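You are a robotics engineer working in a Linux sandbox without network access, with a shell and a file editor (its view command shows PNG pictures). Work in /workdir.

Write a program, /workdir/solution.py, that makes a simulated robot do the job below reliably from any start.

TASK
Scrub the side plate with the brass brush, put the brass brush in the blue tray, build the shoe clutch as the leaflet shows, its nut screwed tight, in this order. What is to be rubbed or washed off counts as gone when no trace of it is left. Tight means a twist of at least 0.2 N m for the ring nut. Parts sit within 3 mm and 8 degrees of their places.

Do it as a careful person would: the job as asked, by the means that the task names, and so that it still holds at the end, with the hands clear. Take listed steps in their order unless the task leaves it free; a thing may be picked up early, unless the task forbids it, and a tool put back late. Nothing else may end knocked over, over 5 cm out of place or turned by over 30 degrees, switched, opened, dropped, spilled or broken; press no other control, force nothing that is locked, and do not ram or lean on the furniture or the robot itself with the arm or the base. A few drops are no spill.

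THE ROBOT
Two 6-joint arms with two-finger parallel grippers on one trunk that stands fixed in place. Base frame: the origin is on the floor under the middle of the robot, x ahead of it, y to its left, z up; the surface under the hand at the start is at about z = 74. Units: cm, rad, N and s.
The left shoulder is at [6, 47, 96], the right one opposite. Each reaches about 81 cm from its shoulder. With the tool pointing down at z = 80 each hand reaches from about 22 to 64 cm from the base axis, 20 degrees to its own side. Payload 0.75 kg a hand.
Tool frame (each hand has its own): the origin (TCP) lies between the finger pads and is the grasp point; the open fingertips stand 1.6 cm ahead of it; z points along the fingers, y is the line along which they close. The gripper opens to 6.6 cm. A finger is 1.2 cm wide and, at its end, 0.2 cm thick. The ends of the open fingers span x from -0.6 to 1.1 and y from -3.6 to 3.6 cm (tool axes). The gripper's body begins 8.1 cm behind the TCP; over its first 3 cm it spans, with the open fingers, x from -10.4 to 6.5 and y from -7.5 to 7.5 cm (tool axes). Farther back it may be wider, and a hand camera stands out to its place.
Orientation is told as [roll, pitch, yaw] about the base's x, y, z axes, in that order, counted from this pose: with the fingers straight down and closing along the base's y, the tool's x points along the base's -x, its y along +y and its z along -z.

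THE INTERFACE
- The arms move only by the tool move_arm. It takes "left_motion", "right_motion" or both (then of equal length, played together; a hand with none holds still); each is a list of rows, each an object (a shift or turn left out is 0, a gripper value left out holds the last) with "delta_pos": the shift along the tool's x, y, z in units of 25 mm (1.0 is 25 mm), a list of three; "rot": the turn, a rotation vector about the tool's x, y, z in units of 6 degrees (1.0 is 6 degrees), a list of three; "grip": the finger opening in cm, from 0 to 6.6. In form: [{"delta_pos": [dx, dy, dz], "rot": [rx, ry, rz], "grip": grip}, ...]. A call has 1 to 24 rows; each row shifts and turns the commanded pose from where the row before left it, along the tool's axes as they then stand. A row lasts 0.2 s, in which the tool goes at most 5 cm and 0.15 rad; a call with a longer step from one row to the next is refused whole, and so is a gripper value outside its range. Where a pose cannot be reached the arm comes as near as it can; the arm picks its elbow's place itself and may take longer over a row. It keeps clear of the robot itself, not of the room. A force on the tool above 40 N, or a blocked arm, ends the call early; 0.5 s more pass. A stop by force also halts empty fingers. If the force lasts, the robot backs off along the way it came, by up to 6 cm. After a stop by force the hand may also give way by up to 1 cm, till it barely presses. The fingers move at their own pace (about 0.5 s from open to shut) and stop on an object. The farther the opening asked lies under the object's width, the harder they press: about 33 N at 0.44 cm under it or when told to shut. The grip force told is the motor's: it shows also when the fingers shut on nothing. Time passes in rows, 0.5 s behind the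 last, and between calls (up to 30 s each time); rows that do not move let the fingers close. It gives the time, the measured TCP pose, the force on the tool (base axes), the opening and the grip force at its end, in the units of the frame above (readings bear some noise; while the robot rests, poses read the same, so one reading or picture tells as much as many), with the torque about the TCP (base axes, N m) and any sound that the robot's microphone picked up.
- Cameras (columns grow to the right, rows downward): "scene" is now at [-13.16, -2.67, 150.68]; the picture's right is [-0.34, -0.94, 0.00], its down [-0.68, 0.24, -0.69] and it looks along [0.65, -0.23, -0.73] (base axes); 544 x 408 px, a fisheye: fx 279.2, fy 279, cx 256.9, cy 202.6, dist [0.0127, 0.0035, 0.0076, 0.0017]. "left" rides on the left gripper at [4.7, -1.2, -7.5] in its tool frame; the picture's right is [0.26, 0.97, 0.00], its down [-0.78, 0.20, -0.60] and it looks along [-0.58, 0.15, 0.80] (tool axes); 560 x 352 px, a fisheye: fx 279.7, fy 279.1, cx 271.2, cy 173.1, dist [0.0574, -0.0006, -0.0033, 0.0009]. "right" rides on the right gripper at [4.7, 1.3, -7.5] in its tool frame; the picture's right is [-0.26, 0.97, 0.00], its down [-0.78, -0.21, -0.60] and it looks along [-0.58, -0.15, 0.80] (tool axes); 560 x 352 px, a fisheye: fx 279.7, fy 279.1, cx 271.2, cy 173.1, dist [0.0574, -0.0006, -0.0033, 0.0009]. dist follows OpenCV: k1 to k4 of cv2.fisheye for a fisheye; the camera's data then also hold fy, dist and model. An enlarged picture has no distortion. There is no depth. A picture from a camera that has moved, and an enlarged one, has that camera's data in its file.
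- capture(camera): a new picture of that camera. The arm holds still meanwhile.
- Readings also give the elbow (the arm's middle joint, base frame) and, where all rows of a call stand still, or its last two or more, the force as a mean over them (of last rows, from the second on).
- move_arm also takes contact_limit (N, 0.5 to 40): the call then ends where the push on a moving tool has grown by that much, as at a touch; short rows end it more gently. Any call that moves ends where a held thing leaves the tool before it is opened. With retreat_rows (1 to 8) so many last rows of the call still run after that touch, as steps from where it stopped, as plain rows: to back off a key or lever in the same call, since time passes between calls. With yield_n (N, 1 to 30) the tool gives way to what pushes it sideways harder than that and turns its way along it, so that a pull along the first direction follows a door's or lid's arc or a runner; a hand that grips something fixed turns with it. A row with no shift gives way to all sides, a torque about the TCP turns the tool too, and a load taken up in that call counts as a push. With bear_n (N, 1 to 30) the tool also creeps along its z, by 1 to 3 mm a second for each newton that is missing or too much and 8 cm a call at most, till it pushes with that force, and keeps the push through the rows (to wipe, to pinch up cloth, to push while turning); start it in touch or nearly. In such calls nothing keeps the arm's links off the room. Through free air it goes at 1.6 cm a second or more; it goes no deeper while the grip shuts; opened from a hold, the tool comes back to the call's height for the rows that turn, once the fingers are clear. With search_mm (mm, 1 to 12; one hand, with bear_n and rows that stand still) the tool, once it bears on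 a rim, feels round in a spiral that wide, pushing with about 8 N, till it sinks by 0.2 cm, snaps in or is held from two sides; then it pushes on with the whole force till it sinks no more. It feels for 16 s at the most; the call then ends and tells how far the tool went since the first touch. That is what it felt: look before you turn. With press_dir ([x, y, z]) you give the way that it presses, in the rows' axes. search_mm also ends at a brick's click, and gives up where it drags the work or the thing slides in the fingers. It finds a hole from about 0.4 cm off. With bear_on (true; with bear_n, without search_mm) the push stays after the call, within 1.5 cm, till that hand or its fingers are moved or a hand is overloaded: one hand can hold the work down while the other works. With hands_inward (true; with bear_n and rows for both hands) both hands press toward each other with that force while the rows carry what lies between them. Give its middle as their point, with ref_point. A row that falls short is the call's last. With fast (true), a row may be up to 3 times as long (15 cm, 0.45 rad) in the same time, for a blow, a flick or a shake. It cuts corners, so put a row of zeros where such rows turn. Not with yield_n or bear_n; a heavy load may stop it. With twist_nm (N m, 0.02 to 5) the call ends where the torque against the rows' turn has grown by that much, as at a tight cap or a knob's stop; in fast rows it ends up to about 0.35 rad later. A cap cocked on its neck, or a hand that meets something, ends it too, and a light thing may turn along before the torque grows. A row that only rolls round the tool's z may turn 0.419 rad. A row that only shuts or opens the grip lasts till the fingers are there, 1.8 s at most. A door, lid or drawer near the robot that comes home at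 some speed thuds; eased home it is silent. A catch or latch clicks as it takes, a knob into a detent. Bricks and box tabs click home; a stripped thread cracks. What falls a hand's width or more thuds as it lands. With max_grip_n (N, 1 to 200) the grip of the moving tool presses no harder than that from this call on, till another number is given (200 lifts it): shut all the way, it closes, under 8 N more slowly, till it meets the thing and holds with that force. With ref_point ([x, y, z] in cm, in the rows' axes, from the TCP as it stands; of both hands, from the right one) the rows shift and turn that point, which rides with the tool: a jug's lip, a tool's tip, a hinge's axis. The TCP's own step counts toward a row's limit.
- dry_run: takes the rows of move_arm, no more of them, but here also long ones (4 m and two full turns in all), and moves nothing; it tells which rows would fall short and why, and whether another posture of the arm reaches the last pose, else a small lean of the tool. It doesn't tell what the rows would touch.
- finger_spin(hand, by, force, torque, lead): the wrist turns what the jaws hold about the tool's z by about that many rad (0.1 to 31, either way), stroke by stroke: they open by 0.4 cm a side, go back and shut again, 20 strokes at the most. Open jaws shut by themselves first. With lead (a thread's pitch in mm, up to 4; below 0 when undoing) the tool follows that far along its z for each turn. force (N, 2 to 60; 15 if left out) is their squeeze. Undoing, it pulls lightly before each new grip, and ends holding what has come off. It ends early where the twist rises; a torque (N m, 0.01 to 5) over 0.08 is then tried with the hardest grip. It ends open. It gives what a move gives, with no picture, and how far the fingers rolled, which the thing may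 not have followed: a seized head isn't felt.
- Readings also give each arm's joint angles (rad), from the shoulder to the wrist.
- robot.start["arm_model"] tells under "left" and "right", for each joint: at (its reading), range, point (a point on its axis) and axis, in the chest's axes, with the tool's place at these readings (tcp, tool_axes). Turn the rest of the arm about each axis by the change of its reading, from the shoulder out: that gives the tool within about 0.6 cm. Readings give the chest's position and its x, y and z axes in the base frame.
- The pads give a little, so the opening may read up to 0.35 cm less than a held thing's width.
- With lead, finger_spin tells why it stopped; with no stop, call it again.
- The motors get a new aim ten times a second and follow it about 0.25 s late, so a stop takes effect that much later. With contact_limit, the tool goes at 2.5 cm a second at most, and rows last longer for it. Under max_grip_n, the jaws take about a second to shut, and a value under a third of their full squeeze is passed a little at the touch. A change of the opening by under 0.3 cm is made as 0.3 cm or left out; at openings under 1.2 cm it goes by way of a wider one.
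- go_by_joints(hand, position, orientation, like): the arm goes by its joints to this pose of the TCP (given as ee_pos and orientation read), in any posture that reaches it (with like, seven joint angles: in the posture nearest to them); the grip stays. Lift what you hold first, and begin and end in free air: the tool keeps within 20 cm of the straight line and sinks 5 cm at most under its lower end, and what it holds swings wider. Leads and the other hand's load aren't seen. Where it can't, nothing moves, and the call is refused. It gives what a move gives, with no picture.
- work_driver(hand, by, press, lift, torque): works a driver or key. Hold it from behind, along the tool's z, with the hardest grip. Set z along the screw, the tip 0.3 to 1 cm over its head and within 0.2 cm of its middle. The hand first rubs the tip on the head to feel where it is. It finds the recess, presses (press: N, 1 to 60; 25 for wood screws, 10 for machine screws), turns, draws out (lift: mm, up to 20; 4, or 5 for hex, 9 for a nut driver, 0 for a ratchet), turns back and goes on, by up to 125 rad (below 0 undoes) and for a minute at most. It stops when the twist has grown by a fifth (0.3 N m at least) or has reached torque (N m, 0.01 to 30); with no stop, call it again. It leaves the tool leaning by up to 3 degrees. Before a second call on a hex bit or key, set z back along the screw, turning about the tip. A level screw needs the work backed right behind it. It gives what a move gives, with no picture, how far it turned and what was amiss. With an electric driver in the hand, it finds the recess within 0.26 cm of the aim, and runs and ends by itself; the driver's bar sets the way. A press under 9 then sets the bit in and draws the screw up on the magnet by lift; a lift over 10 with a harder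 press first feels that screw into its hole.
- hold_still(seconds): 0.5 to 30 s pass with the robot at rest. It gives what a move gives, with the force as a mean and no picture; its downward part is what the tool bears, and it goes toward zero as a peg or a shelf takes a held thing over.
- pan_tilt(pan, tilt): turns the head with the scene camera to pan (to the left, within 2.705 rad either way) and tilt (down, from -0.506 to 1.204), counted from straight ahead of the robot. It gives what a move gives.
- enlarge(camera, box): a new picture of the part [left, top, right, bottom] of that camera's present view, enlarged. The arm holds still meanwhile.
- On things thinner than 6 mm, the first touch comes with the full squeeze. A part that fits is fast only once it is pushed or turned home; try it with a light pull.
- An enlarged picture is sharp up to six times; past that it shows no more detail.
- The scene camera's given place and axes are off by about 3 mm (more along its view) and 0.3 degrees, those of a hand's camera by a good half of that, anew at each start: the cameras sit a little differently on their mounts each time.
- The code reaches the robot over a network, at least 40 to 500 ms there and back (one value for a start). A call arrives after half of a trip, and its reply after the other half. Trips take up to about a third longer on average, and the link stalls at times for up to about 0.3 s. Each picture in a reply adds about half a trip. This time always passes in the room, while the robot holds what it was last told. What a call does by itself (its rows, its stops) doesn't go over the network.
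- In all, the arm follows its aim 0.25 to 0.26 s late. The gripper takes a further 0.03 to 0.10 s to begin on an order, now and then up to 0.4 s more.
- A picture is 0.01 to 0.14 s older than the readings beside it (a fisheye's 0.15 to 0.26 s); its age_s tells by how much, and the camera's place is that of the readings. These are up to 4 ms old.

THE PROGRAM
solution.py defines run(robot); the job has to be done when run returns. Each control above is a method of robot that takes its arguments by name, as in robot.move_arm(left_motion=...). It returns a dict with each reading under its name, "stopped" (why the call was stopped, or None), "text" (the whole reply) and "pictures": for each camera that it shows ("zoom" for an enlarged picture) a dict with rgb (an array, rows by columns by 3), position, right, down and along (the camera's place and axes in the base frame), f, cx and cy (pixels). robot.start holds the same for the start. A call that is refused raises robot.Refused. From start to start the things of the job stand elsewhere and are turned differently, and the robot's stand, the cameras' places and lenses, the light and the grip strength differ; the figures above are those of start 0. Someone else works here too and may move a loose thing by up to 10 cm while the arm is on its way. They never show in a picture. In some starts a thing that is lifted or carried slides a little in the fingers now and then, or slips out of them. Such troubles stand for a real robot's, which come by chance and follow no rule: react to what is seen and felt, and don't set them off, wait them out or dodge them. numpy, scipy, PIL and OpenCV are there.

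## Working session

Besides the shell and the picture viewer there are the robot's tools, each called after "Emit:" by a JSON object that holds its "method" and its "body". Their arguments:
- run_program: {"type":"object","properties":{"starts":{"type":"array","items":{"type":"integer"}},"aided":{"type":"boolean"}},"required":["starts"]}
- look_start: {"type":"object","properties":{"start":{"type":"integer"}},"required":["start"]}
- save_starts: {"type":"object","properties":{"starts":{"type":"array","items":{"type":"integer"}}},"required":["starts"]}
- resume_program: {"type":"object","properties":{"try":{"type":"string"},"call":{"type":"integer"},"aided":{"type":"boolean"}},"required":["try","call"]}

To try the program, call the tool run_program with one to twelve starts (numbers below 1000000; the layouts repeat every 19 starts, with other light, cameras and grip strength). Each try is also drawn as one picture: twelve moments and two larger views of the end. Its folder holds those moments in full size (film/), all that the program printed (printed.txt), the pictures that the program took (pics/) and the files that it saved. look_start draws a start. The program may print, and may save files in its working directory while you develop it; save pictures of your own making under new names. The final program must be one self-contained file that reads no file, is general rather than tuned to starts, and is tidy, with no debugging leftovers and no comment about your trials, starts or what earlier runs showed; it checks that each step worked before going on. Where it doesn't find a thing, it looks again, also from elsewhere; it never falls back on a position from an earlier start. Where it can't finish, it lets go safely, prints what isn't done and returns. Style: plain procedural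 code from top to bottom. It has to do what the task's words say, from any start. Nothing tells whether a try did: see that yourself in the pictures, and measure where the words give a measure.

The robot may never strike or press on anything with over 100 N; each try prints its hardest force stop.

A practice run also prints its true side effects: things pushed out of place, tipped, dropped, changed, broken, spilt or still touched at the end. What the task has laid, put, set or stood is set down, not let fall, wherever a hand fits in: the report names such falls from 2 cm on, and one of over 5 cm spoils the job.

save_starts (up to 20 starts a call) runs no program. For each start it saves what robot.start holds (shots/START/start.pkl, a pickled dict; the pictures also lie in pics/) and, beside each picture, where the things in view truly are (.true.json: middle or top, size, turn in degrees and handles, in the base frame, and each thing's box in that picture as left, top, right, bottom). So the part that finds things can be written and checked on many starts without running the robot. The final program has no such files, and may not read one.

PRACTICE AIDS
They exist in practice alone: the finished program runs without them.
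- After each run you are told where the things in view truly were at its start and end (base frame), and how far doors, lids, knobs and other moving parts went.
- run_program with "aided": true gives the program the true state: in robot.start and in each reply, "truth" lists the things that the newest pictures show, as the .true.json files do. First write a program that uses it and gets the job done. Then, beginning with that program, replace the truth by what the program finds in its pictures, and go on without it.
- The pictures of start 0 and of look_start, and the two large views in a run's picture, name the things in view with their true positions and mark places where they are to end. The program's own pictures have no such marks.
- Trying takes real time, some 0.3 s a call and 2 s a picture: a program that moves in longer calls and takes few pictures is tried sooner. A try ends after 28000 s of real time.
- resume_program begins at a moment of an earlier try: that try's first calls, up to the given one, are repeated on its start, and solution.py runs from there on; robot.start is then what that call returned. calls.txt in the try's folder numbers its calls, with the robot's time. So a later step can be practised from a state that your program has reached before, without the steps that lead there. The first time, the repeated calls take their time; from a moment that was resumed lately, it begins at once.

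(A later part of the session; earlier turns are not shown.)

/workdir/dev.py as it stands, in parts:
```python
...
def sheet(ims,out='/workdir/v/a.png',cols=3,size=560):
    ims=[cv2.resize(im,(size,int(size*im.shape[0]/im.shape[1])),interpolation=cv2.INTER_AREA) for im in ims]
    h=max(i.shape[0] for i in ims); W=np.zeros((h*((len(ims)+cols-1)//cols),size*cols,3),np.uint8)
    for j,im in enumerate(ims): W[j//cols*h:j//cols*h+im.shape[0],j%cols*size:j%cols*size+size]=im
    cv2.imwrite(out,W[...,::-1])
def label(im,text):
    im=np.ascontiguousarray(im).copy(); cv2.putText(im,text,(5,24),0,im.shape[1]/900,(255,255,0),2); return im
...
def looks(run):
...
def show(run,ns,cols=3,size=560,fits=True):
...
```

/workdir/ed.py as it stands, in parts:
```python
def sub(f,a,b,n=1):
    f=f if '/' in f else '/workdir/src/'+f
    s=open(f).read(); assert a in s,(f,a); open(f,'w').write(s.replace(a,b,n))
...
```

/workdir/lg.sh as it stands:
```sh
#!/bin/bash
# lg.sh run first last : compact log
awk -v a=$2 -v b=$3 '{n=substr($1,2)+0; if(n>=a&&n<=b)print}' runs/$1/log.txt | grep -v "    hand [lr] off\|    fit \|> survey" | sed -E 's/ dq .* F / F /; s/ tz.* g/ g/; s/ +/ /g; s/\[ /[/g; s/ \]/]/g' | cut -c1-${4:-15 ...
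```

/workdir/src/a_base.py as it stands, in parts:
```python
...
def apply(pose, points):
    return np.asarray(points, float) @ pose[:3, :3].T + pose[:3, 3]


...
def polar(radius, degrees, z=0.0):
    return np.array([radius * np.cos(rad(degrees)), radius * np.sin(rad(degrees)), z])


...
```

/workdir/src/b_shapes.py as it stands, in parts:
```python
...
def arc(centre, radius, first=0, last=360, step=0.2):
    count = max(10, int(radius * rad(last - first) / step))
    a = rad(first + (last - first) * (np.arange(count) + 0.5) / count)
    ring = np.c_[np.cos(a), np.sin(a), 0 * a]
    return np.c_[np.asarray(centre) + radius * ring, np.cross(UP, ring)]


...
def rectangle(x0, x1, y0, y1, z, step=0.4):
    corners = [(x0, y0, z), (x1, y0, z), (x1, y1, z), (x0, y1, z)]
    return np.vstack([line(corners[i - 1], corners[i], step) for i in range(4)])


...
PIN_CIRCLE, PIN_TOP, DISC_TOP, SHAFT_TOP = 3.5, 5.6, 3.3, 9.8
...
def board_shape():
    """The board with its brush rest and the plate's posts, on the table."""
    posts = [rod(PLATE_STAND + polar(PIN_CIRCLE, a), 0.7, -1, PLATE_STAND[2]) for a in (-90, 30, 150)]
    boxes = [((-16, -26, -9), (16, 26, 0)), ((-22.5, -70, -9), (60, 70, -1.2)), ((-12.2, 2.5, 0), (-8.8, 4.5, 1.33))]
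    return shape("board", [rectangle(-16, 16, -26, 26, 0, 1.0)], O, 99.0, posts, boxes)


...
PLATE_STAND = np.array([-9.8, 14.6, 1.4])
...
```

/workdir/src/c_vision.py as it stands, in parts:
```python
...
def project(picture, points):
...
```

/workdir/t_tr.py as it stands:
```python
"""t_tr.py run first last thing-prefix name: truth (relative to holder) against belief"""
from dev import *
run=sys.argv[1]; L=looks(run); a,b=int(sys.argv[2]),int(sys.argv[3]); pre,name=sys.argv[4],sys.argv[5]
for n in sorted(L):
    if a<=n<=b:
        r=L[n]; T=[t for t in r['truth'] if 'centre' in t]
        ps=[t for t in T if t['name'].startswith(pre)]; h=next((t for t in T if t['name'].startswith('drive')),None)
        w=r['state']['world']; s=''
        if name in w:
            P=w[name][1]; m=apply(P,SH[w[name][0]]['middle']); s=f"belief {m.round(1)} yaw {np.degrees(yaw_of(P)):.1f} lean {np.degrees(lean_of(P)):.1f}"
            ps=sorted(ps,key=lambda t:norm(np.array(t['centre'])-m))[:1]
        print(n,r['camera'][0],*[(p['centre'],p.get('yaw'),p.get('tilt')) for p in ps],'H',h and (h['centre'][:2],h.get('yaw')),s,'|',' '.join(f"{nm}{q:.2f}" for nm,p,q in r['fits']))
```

```bash
cd /workdir; ./lg.sh 018_start105 205 223 170 | grep -v "! move" | tail -42
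```

```text
[205 352] misfit z3.90 [-0.07 -0.21 2.] [-0.08 -0.21 2.04] r [-0.4 0.5 -0.2]
[205 352] misfit z6.00 [-0.07 -0.21 -0.1] [-0.08 -0.21 -0.06] r [-0.4 0.5 -0.2]
[206 355] move r 5 to [50.16 3.9 83.57] by [0.06 0.19 0.06] err [-0.09 -0.03 -0.19] F [-13. -10. 3.] w2.53 e0.97 s9 g33.5 
[207 355] misfit z3.90 [-0.11 -0.01 1.89] [-0.1 -0.01 1.89] r [0. 0.1 0.2]
[207 355] misfit z6.00 [-0.11 -0.01 -0.21] [-0.1 -0.01 -0.21] r [0. 0.1 0.2]
[208 358] move r 5 to [50.16 3.88 83.58] by [0.1 0.01 0.21] err [0.04 0.03 0.07] F [-13. -11. 4.] w2.53 e0.96 s9 g33.8 
[209 358] misfit z3.90 [0.02 0. 2.15] [0.02 0. 2.15] r [-0. -0.1 -0.1]
[209 358] misfit z6.00 [0.02 0. 0.05] [0.02 0. 0.05] r [-0. -0.1 -0.1]
[209 358] sink right 0.2
[210 360] move r 4 to [50.17 3.89 82.47] by [0. 0. -1.15] err [0.12 0.08 0.61] F [-2. -2. 8.] w2.53 e0.97 s9 g32.8 
[211 360] misfit z3.90 [0.15 0.09 1.65] [0.13 0.1 1.61] r [0.5 -0.4 -0.3]
[211 360] misfit z4.90 [0.15 0.09 0.65] [0.13 0.1 0.61] r [0.5 -0.4 -0.3]
[212 363] move r 3 to [50.16 3.9 82.21] by [-0.12 -0.08 -0.88] err [0.15 0.08 0.87] F [-18. -18. 10.] w2.53 e0.96 s9 g33.4 
[213 363] misfit z3.90 [0.13 0.09 1.64] [0.14 0.09 1.61] r [0.4 -0.2 0.1]
[213 363] misfit z4.90 [0.13 0.09 0.64] [0.14 0.09 0.61] r [0.4 -0.2 0.1]
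[214 364] move r 1 to [50.29 3.97 83.59] by [0. 0. 0.5] err [-0.09 -0.13 -0.6] F [1. 2. -10.] w2.53 e0.96 s9 g32.5 
[215 366] move r 5 to [50.16 3.9 83.57] by [-0.04 0.06 0.59] err [-0.13 -0.03 -0.06] F [-12. -10. 4.] w2.53 e0.97 s9 g33.0 
[216 366] misfit z3.90 [-0.1 0.02 2.03] [-0.08 0.01 2.03] r [-0.1 -0.2 0.3]
[216 366] misfit z6.00 [-0.1 0.02 -0.07] [-0.08 0.01 -0.07] r [-0.1 -0.2 0.3]
[217 369] move r 5 to [50.16 3.88 83.58] by [0.1 -0.02 0.08] err [0.04 0.04 0.07] F [-13. -10. 4.] w2.53 e0.96 s9 g32.9 
[218 369] misfit z3.90 [0.04 -0.02 2.16] [0.04 -0.02 2.17] r [-0.1 0.1 0.1]
[218 369] misfit z6.00 [0.04 -0.02 0.06] [0.04 -0.02 0.07] r [-0.1 0.1 0.1]
[218 369] sink right 0.2
[219 372] move r 4 to [50.2 3.88 82.48] by [0. 0. -1.17] err [0.08 0.07 0.48] F [-1. -4. 8.] w2.53 e0.95 s9 g33.6 
[220 372] misfit z3.90 [0.08 0.04 1.53] [0.08 0.04 1.52] r [0.3 0.4 -0.]
[220 372] misfit z4.90 [0.08 0.04 0.53] [0.08 0.04 0.52] r [0.3 0.4 -0.]
[221 374] move r 3 to [50.16 3.89 82.18] by [-0.09 -0.03 -0.82] err [0.13 0.02 0.79] F [-9. -13. 14.] w2.53 e0.96 s9 g32.7 
[222 374] misfit z3.90 [0.09 0.04 1.52] [0.1 0.03 1.48] r [0.7 0.1 0.2]
[222 374] misfit z4.90 [0.09 0.04 0.52] [0.1 0.03 0.48] r [0.7 0.1 0.2]
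[223 376] move r 1 to [50.27 3.9 83.47] by [0. 0. 0.5] err [-0.03 0.06 -0.33] F [6. 5. -8.] w2.53 e0.95 s9 g33.0 
[223 376] slip_over FAILED the shoe 3 does not go on
[223 376] fit_shoe FAILED the shoe 3 does not go on
[223 376] FAILED STEP fit_next_part Failed('the shoe 3 does not go on')
[223 376] free_hand left
[223 376] free_hand right
```

```bash
cd /workdir; cat > t_drift.py <<'E'
import re,glob,numpy as np
n=0;multi=0
for f in sorted(glob.glob('runs/01[5678]_*/log.txt')):
    L=open(f).read().split('\n'); seq=None; part=''
    def flush(tag):
        global n,multi
        if seq:
            n+=1
            if len(seq)>1:
                multi+=1; print(f[5:-8],part,tag,' | '.join(f"{h[0]:+.2f},{h[1]:+.2f}>"+' '.join(f"{s[0]:+.2f},{s[1]:+.2f},{s[2]:.1f}" for s in ss) for h,ss in seq))
    last=None; zs=None; insink=False
    for l in L:
        m=re.search(r"\] (fit_shoe|fit_plate|fit_nut|fit_drum)",l)
        if m and 'FAILED' not in l: part=m[1][4:]
        if re.search(r"\] slip_over \w+ [\d.]+ ",l): flush('?'); seq=[]; zs=None; continue
        if seq is None: continue
        m=re.search(r"misfit z([\d.]+) \[(.*?)\]",l)
        if m:
            z=float(m[1]); v=[float(x) for x in m[2].split()]
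            if part=='shoe' and z<4: continue
            if zs is None: zs=z
            if z==zs: last=v; insink=False
            elif insink:
                seq[-1][1].append(v)
                if v[2]<0.3: flush('ok'); seq=None
        if re.search(r"\] sink ",l) and seq is not None: seq.append((last,[])); insink=True
        if 'slip_over FAILED' in l: flush('FAIL'); seq=None
print(n,multi)
E
python3 t_drift.py | cut -c1-250
```

```text
016_start57 plate ok -0.03,+0.15>+0.02,-0.06,0.6 +0.21,-0.46,0.5 | -0.01,-0.00>+0.07,-0.11,0.5 +0.17,-0.37,0.5 | -0.05,+0.01>+0.02,-0.10,0.5 -0.02,-0.13,0.3
016_start63 shoe ok +0.01,-0.15>-0.01,-0.14,0.5 +0.35,+0.25,0.4 | +0.04,-0.01>+0.02,-0.02,-0.1
016_start66 shoe ok +0.04,-0.05>+0.07,-0.10,0.5 +0.07,-0.10,0.5 | -0.02,+0.03>+0.01,-0.03,-0.0
016_start67 shoe ok -0.10,+0.02>+0.02,+0.09,0.7 +0.00,+0.05,0.6 | +0.02,-0.10>-0.06,-0.07,-0.1
016_start72 shoe ok +0.02,-0.18>+0.20,-0.28,0.7 +0.27,-0.28,0.8 | -0.07,+0.06>+0.00,+0.06,-0.0
016_start72 shoe ok +0.04,-0.16>+0.16,-0.30,0.7 +0.36,-0.43,0.7 | +0.04,-0.02>+0.07,-0.00,0.6 +0.05,+0.01,-0.4
017_start79 shoe ok +0.06,+0.07>+0.35,-0.12,1.3 +0.55,-0.23,1.3 | -0.00,-0.07>+0.12,-0.24,1.1 +0.31,-0.44,1.1 | -0.07,+0.17>-0.00,+0.05,0.1
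017_start79 shoe FAIL -0.01,-0.04>+0.01,-0.15,0.6 +0.01,-0.15,0.6 | -0.00,+0.04>+0.03,-0.13,0.6 +0.03,-0.16,0.6 | +0.03,+0.02>+0.03,-0.14,0.6 +0.03,-0.16,0.6 | +0.07,+0.02>+0.28,-0.19,0.7 +0.33,-0.27,0.8
017_start79 shoe FAIL +0.00,-0.03>+0.09,-0.17,0.6 +0.12,-0.16,0.6 | +0.02,+0.02>+0.12,-0.17,0.6 +0.12,-0.18,0.6 | +0.06,+0.02>+0.12,-0.17,0.6 +0.12,-0.17,0.6 | +0.04,-0.03>+0.12,-0.18,0.6 +0.11,-0.17,0.6
017_start79 shoe FAIL -0.01,+0.00>+0.01,-0.16,0.6 +0.01,-0.16,0.6 | +0.03,-0.01>+0.28,-0.15,0.7 +0.44,-0.23,0.7 | +0.06,+0.01>+0.01,-0.16,0.6 +0.01,-0.16,0.6 | -0.00,-0.00>+0.17,-0.15,0.7 +0.23,-0.19,0.7
017_start79 shoe FAIL -0.03,-0.04>+0.07,-0.20,0.6 +0.15,-0.09,0.6 | -0.03,+0.05>+0.16,-0.15,0.7 +0.14,-0.15,0.7 | -0.05,+0.02>+0.15,-0.15,0.7 +0.15,-0.15,0.7 | -0.01,-0.03>+0.14,-0.15,0.6 +0.15,-0.16,0.6
017_start82 plate ok -0.05,+0.01>+0.03,+0.17,0.8 +0.07,+0.06,0.8 | +0.03,-0.06>+0.11,+0.02,0.8 +0.12,+0.01,0.7 | +0.02,-0.06>-0.02,-0.01,-0.1
017_start83 shoe ok +0.04,-0.04>+0.05,+0.10,0.6 +0.04,+0.03,0.6 | +0.19,-0.09>+0.24,-0.00,0.7 +0.26,+0.11,0.7 | +0.16,+0.39>+0.23,+0.50,0.7 +0.23,+0.50,0.8 | +0.06,-0.04>+0.01,+0.04,0.2
017_start83 shoe ok -0.05,-0.29>+0.13,-0.42,0.8 +0.19,-0.36,0.7 | +0.06,+0.00>-0.05,+0.02,-0.1
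017_start83 nut ok +0.30,+0.64>+0.40,+0.48,0.7 +0.44,+0.20,0.7 | +0.11,+0.20>+0.03,-0.04,0.3
017_start85 shoe ok +0.00,+0.05>+0.01,+0.04,0.6 +0.04,-0.01,0.9 | +0.03,-0.03>-0.05,-0.04,0.2
017_start92 shoe FAIL -0.04,-0.02>+0.24,+0.31,1.2 +0.24,+0.36,1.2 | -0.02,-0.02>+0.35,+0.37,1.2 +0.11,+0.29,1.2 | -0.07,+0.07>+0.18,+0.41,1.2 +0.33,+0.39,1.1 | +0.03,+0.09>+0.22,+0.30,1.1 +0.18,+0.32,1.1
017_start93 plate ok -0.26,+0.11>-0.12,+0.07,0.3 +0.02,-0.10,0.4 | +0.06,+0.24>-0.03,+0.13,0.2
017_start94 shoe FAIL +0.14,-0.14>+0.39,-0.22,0.8 +0.38,-0.01,0.8 | -0.11,-0.18>+0.06,-0.14,0.6 +0.01,-0.06,0.7
018_start105 shoe FAIL +0.02,+0.06>+0.09,+0.06,0.6 +0.10,+0.06,0.6 | +0.05,-0.01>+0.07,+0.13,0.6 +0.11,+0.08,0.6 | +0.02,+0.00>+0.15,+0.09,0.7 +0.13,+0.09,0.6 | +0.04,-0.02>+0.08,+0.04,0.5 +0.09,+0.04,0.5
018_start105 shoe ok -0.07,-0.04>-0.01,-0.15,0.7 -0.06,-0.24,0.7 | -0.03,+0.02>+0.03,+0.06,0.1
018_start105 shoe FAIL +0.06,-0.19>+0.26,-0.04,0.7 | +0.01,-0.04>+0.22,+0.12,0.7 | -0.03,-0.05>+0.21,+0.13,0.7 | +0.06,-0.01>+0.21,+0.13,0.7
018_start107 shoe ok -0.00,+0.03>+0.09,-0.14,0.7 +0.11,-0.10,0.7 | -0.02,-0.01>+0.05,-0.05,0.6 +0.06,-0.05,0.6 | -0.01,+0.04>-0.03,+0.03,-0.0
018_start98 shoe ok -0.04,-0.18>+0.05,-0.21,0.7 | -0.12,+0.01>+0.04,+0.03,0.3
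172 24
```

```bash
cd /workdir; ./lg.sh 018_start104 165 204 170 | grep -v "! move_arm None" | tail -50; python3 t_tr.py 018_start104 168 184 "clutch shoe" "shoe 3" | cut -c1-200
```

```text
[165 303] move l 31 to [28. 44. 98.] by [-21.3 28.74 15.44] err [-0.21 0.13 -0.39] F [0. 0. 5.] w2.64 e2.13 s-30 g0.1 
[165 303] survey
[172 303] ===== fit_next_part
[172 303] fit_shoe shoe 3
[172 303] plan_move shoe 3 3.0
[172 303] -> plan_move right merit 1.23 p40>p40 to [53.07 -7.52 79.1] yaw 120 goal True cpu0.3
[172 303] take right shoe 3
[172 303] reach_for right shoe 3
[173 312] move r 13 to [32.78 -8.25 81.06] by [5.19 35.67 -17.52] err [0.11 0.06 -0.8] F [-3. -7. 4.] w4.14 e1.68 s-9 g0.1 
[173 312] check_lie right shoe 3
[176 315] move r 2 to [34.49 -8.85 79.38] by [1.6 -0.66 -1.49] err [0.04 -0.02 0.03] F [-3. -7. 4.] w4.14 e1.66 s-8 g0.1 
[178 317] ! move_arm stopped in row 2 (right hand): the force on the tool passed its limit at 40 N (the readings are from after the stop); the commanded pose is now the m
[178 317] move r 2 to [35.93 -8.69 77.65] by [1.4 0.18 -1.66] err [-0.75 0.11 0.77] F [2. 7. -5.] w4.08 e1.64 s-8 g0.8 STOP
[180 318] move r 1 to [35.99 -8.69 77.65] by [0.81 -0.11 -0.74] err [-0.82 0.68 0.64] F [-13. -13. 17.] w3.76 e1.63 s-7 g0.0 
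[182 320] move r 1 to [35.98 -8.47 77.65] by [0.81 -0.46 -0.65] err [-0.92 0.66 0.62] F [-11. -15. 15.] w3.76 e1.59 s-7 g0.1 
[183 320] reach_for FAILED the fingers do not get around the shoe 3
[183 320] take FAILED the fingers do not get around the shoe 3
[183 320] fit_shoe FAILED the fingers do not get around the shoe 3
[183 320] FAILED STEP fit_next_part Failed('the fingers do not get around the shoe 3')
[183 320] free_hand left
[183 320] free_hand right
[183 320] let_go right 0.8
[185 323] move r 3 to [32.91 -7.9 81.53] by [-2.19 -0.05 3.23] err [-0.22 -0.04 0.33] F [4. 9. -8.] w4.56 e1.65 s-8 g0.0 
[186 326] move r 12 to [28. -44. 98.] by [-4.69 -36.06 16.14] err [-0.3 0.15 -0.02] F [8. 2. 0.] w4.56 e2.08 s-30 g0.0 
[186 326] survey
[193 326] ===== fit_next_part
[193 326] fit_shoe shoe 3
[193 326] plan_move shoe 3 3.0
[193 326] -> plan_move right merit 0.84 p5>p5 to [36.6 -11.18 75.2] yaw -120 goal False cpu1.3
[193 326] take right shoe 3
[193 326] reach_for right shoe 3
[194 334] move r 12 to [38.64 -7.86 81.99] by [10.94 35.99 -15.88] err [-0.22 0.32 -0.53] F [-9. -11. 2.] w4.16 e1.01 s-0 g0.1 
[194 334] check_lie right shoe 3
[197 337] move r 1 to [38.49 -7.67 79.64] by [0.07 -0.13 -1.4] err [-0.03 -0.18 0.02] F [0. 1. 5.] w4.16 e1.03 s-0 g0.1 
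[199 338] move r 2 to [38.44 -7.78 77.46] by [-0.02 0.07 -2.14] err [0.17 0.15 0.87] F [-0. -2. 18.] w4.00 e1.03 s-0 g0.1 
[201 340] move r 1 to [38.5 -7.8 77.46] by [-0.11 -0.17 -0.9] err [0.19 0.21 0.89] F [-4. -6. 15.] w4.02 e1.03 s-0 g0.1 
[203 342] move r 1 to [38.52 -7.81 77.46] by [-0.17 -0.22 -0.88] err [0.18 0.25 0.89] F [-0. -0. 15.] w4.02 e1.03 s-0 g0.0 
[204 342] reach_for FAILED the fingers do not get around the shoe 3
[204 342] take FAILED the fingers do not get around the shoe 3
[204 342] fit_shoe FAILED the fingers do not get around the shoe 3
[204 342] FAILED STEP fit_next_part Failed('the fingers do not get around the shoe 3')
[204 342] free_hand left
[204 342] free_hand right
[204 342] let_go right 0.8
168 s ([36.1, -21.3, 75.9], 62.0, 0) ([37.3, -8.1, 75.9], 45.0, 0) ([33.4, -30.4, 75.9], 38.0, 0) H None  | tray0.79 tray0.78 brush0.63 brush0.67
169 s ([36.1, -21.3, 75.9], 62.0, 0) ([37.3, -8.1, 75.9], 45.0, 0) ([33.4, -30.4, 75.9], 38.0, 0) H None  | shoe0.93 shoe0.90
170 s ([36.1, -21.3, 75.9], 62.0, 0) ([37.3, -8.1, 75.9], 45.0, 0) ([33.4, -30.4, 75.9], 38.0, 0) H None  | shoe0.90
171 s ([37.3, -8.1, 75.9], 45.0, 0) H None belief [37.1 -8.3 76. ] yaw 44.3 lean 0.5 | plate0.83
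172 s ([37.3, -8.1, 75.9], 45.0, 0) H None belief [37.1 -8.3 76. ] yaw 44.3 lean 0.5 | drum0.91
174 r ([37.3, -8.1, 75.9], 45.0, 0) H ([53.3, -7.0], -90.0) belief [37.1 -8.3 76. ] yaw 44.3 lean 0.5 | shoe0.91 shoe0.91 shoe0.71
175 r ([37.3, -8.1, 75.9], 45.0, 0) H ([53.3, -7.0], -90.0) belief [37.1 -8.3 76. ] yaw 44.3 lean 0.5 | shoe0.91
177 r ([37.3, -8.1, 75.9], 45.0, 0) H ([53.3, -7.0], -90.0) belief [37.3 -9.1 76. ] yaw 41.0 lean 2.1 | shoe0.92
179 r ([37.3, -8.1, 75.9], 45.0, 0) H ([53.3, -7.0], -90.0) belief [37.3 -9.  76. ] yaw 41.1 lean 2.1 | shoe0.89
181 r ([37.3, -7.9, 75.9], 42.0, 0) H ([53.3, -7.0], -90.0) belief [37.4 -9.  76. ] yaw 40.9 lean 1.9 | shoe0.88
183 r ([37.2, -7.8, 75.9], 40.0, 0) H ([53.3, -7.0], -90.0) belief [37.4 -8.9 76. ] yaw 38.7 lean 2.0 | shoe0.89
```

```bash
cd /workdir; python3 -c "
from dev import *
show('018_start104',[169,175,179,196,200,263],cols=3,size=500)
"; ./lg.sh 018_start104 246 275 170 | grep "plan_move\|take\|move r" | head -20
```

```text
[246 388] take FAILED the fingers do not get around the shoe 3
[248 392] move r 3 to [36.82 -6.5 82.34] by [-0.97 0.89 3.74] err [0.08 0.17 0.26] F [2. 3. -8.] w4.78 e1.05 s-0 g0.1 
[249 395] move r 13 to [28. -44. 98.] by [-8.9 -37.67 15.41] err [-0.13 -0.1 0.25] F [7. 2. 2.] w4.78 e2.07 s-30 g0.1 
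[256 395] plan_move shoe 3 3.0
[256 395] -> plan_move left merit 0.79 p33>p33 to [31.96 -11.46 75.2] yaw -0 goal False cpu1.2
[256 395] take left shoe 3
[270 414] -> take w 2.44 of 2.6 in hand d [0.21 -0.02 0.24] r [0.9 -0.9 -0.8] cpu1.0
```

View /workdir/v/a.png

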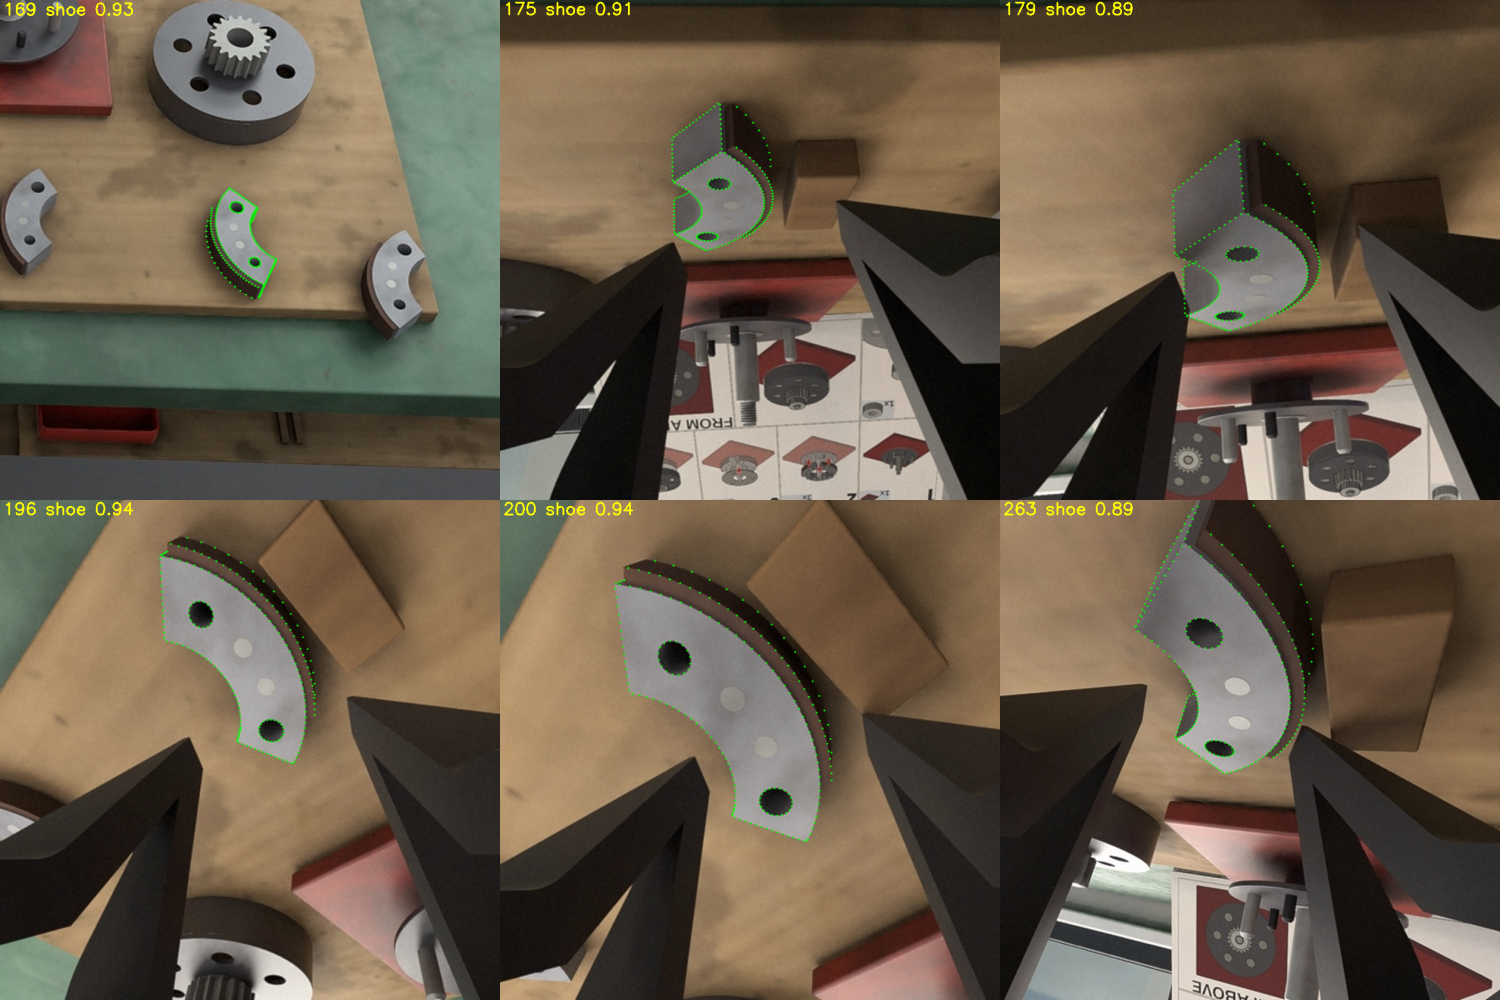

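```bash
cd /workdir; cat > t_blk.py <<'E'
from dev import *
ims=[]
for run in sorted(glob.glob('runs/018_*'))+['runs/017_start77','runs/017_start78','runs/017_start79','runs/017_start82']:
    run=run[5:]; L=looks(run)
    ns=[n for n in sorted(L) if L[n]['camera']=='scene' and L[n]['pic']['f']<700 and 'board' in L[n]['state']['world']]
    r=L[ns[-1]]; p=r['pic']; B=r['state']['world']['board'][1]
    pts=apply(B,np.vstack([rectangle(-12.2,-8.8,2.5,4.5,1.33)[:,:3]]))
    c=project(p,apply(B,[-10.5,3.5,0.7])); k=6; h=45
    im=cv2.resize(p['rgb'][int(c[1])-h:int(c[1])+h,int(c[0])-h:int(c[0])+h],None,fx=k,fy=k,interpolation=cv2.INTER_CUBIC)
    for u in project(p,pts): cv2.circle(im,tuple(((u+.5-[int(c[0])-h,int(c[1])-h])*k).astype(int)),2,(0,255,0),-1)
    ims.append(label(im,f"{run} L{int(run.split('start')[1])%19}"))
sheet(ims,cols=4,size=360)
E
python3 t_blk.py
```

```text
(no output)
```

View /workdir/v/a.png

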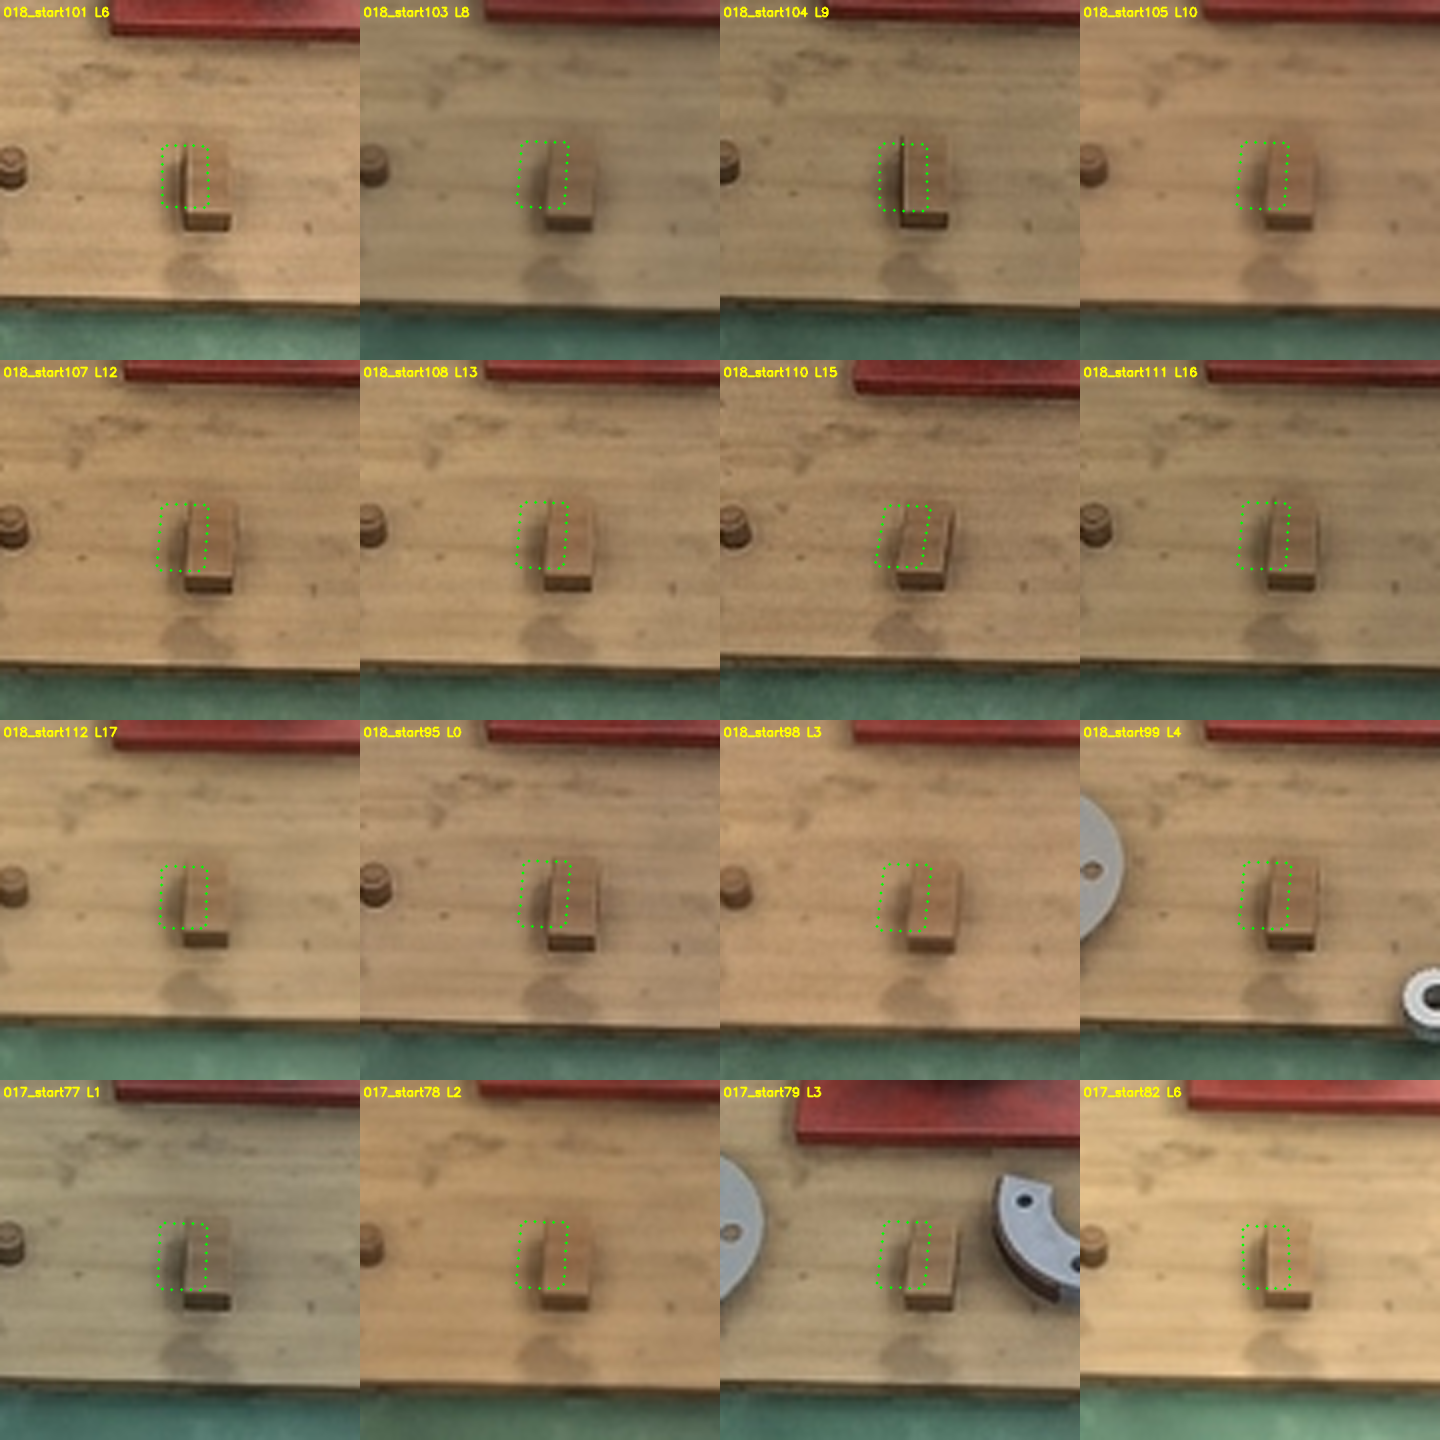

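```bash
cd /workdir; cp -r src src_bak12; python3 - <<'E'
from ed import *
sub('src/b_shapes.py','((-12.2, 2.5, 0), (-8.8, 4.5, 1.33))','((-12.35, 1.55, 0), (-8.45, 3.45, 1.33))')
E
cat > t_blk.py <<'E'
from dev import *
ims=[]
for run in sorted(glob.glob('runs/018_*'))[:6]:
    run=run[5:]; L=looks(run)
    ns=[n for n in sorted(L) if L[n]['camera']=='scene' and L[n]['pic']['f']<700 and 'board' in L[n]['state']['world']]
    r=L[ns[-1]]; p=r['pic']; B=r['state']['world']['board'][1]
    pts=apply(B,np.vstack([rectangle(-12.35,-8.45,1.55,3.45,1.33)[:,:3]]+[arc(PLATE_STAND + polar(PIN_CIRCLE, a),0.7)[:,:3] for a in (-90,30,150)]))
    c=project(p,apply(B,[-10.5,10,0.7])); k=6; h=65
    im=cv2.resize(p['rgb'][int(c[1])-h:int(c[1])+h,int(c[0])-h:int(c[0])+h],None,fx=k,fy=k,interpolation=cv2.INTER_CUBIC)
    for u in project(p,pts): cv2.circle(im,tuple(((u+.5-[int(c[0])-h,int(c[1])-h])*k).astype(int)),2,(0,255,0),-1)
    ims.append(label(im,f"{run} L{int(run.split('start')[1])%19}"))
sheet(ims,cols=3,size=460)
E
python3 t_blk.py; cat ed.py
```

```text
def sub(f,a,b,n=1):
    f=f if '/' in f else '/workdir/src/'+f
    s=open(f).read(); assert a in s,(f,a); open(f,'w').write(s.replace(a,b,n))
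def cut(f,first,nxt,new):
    f='/workdir/src/'+f; s=open(f).read(); a=s.index(first); b=s.index(nxt,a+1) if nxt else len(s); open(f,'w').write(s[:a]+new+s[b:])
```

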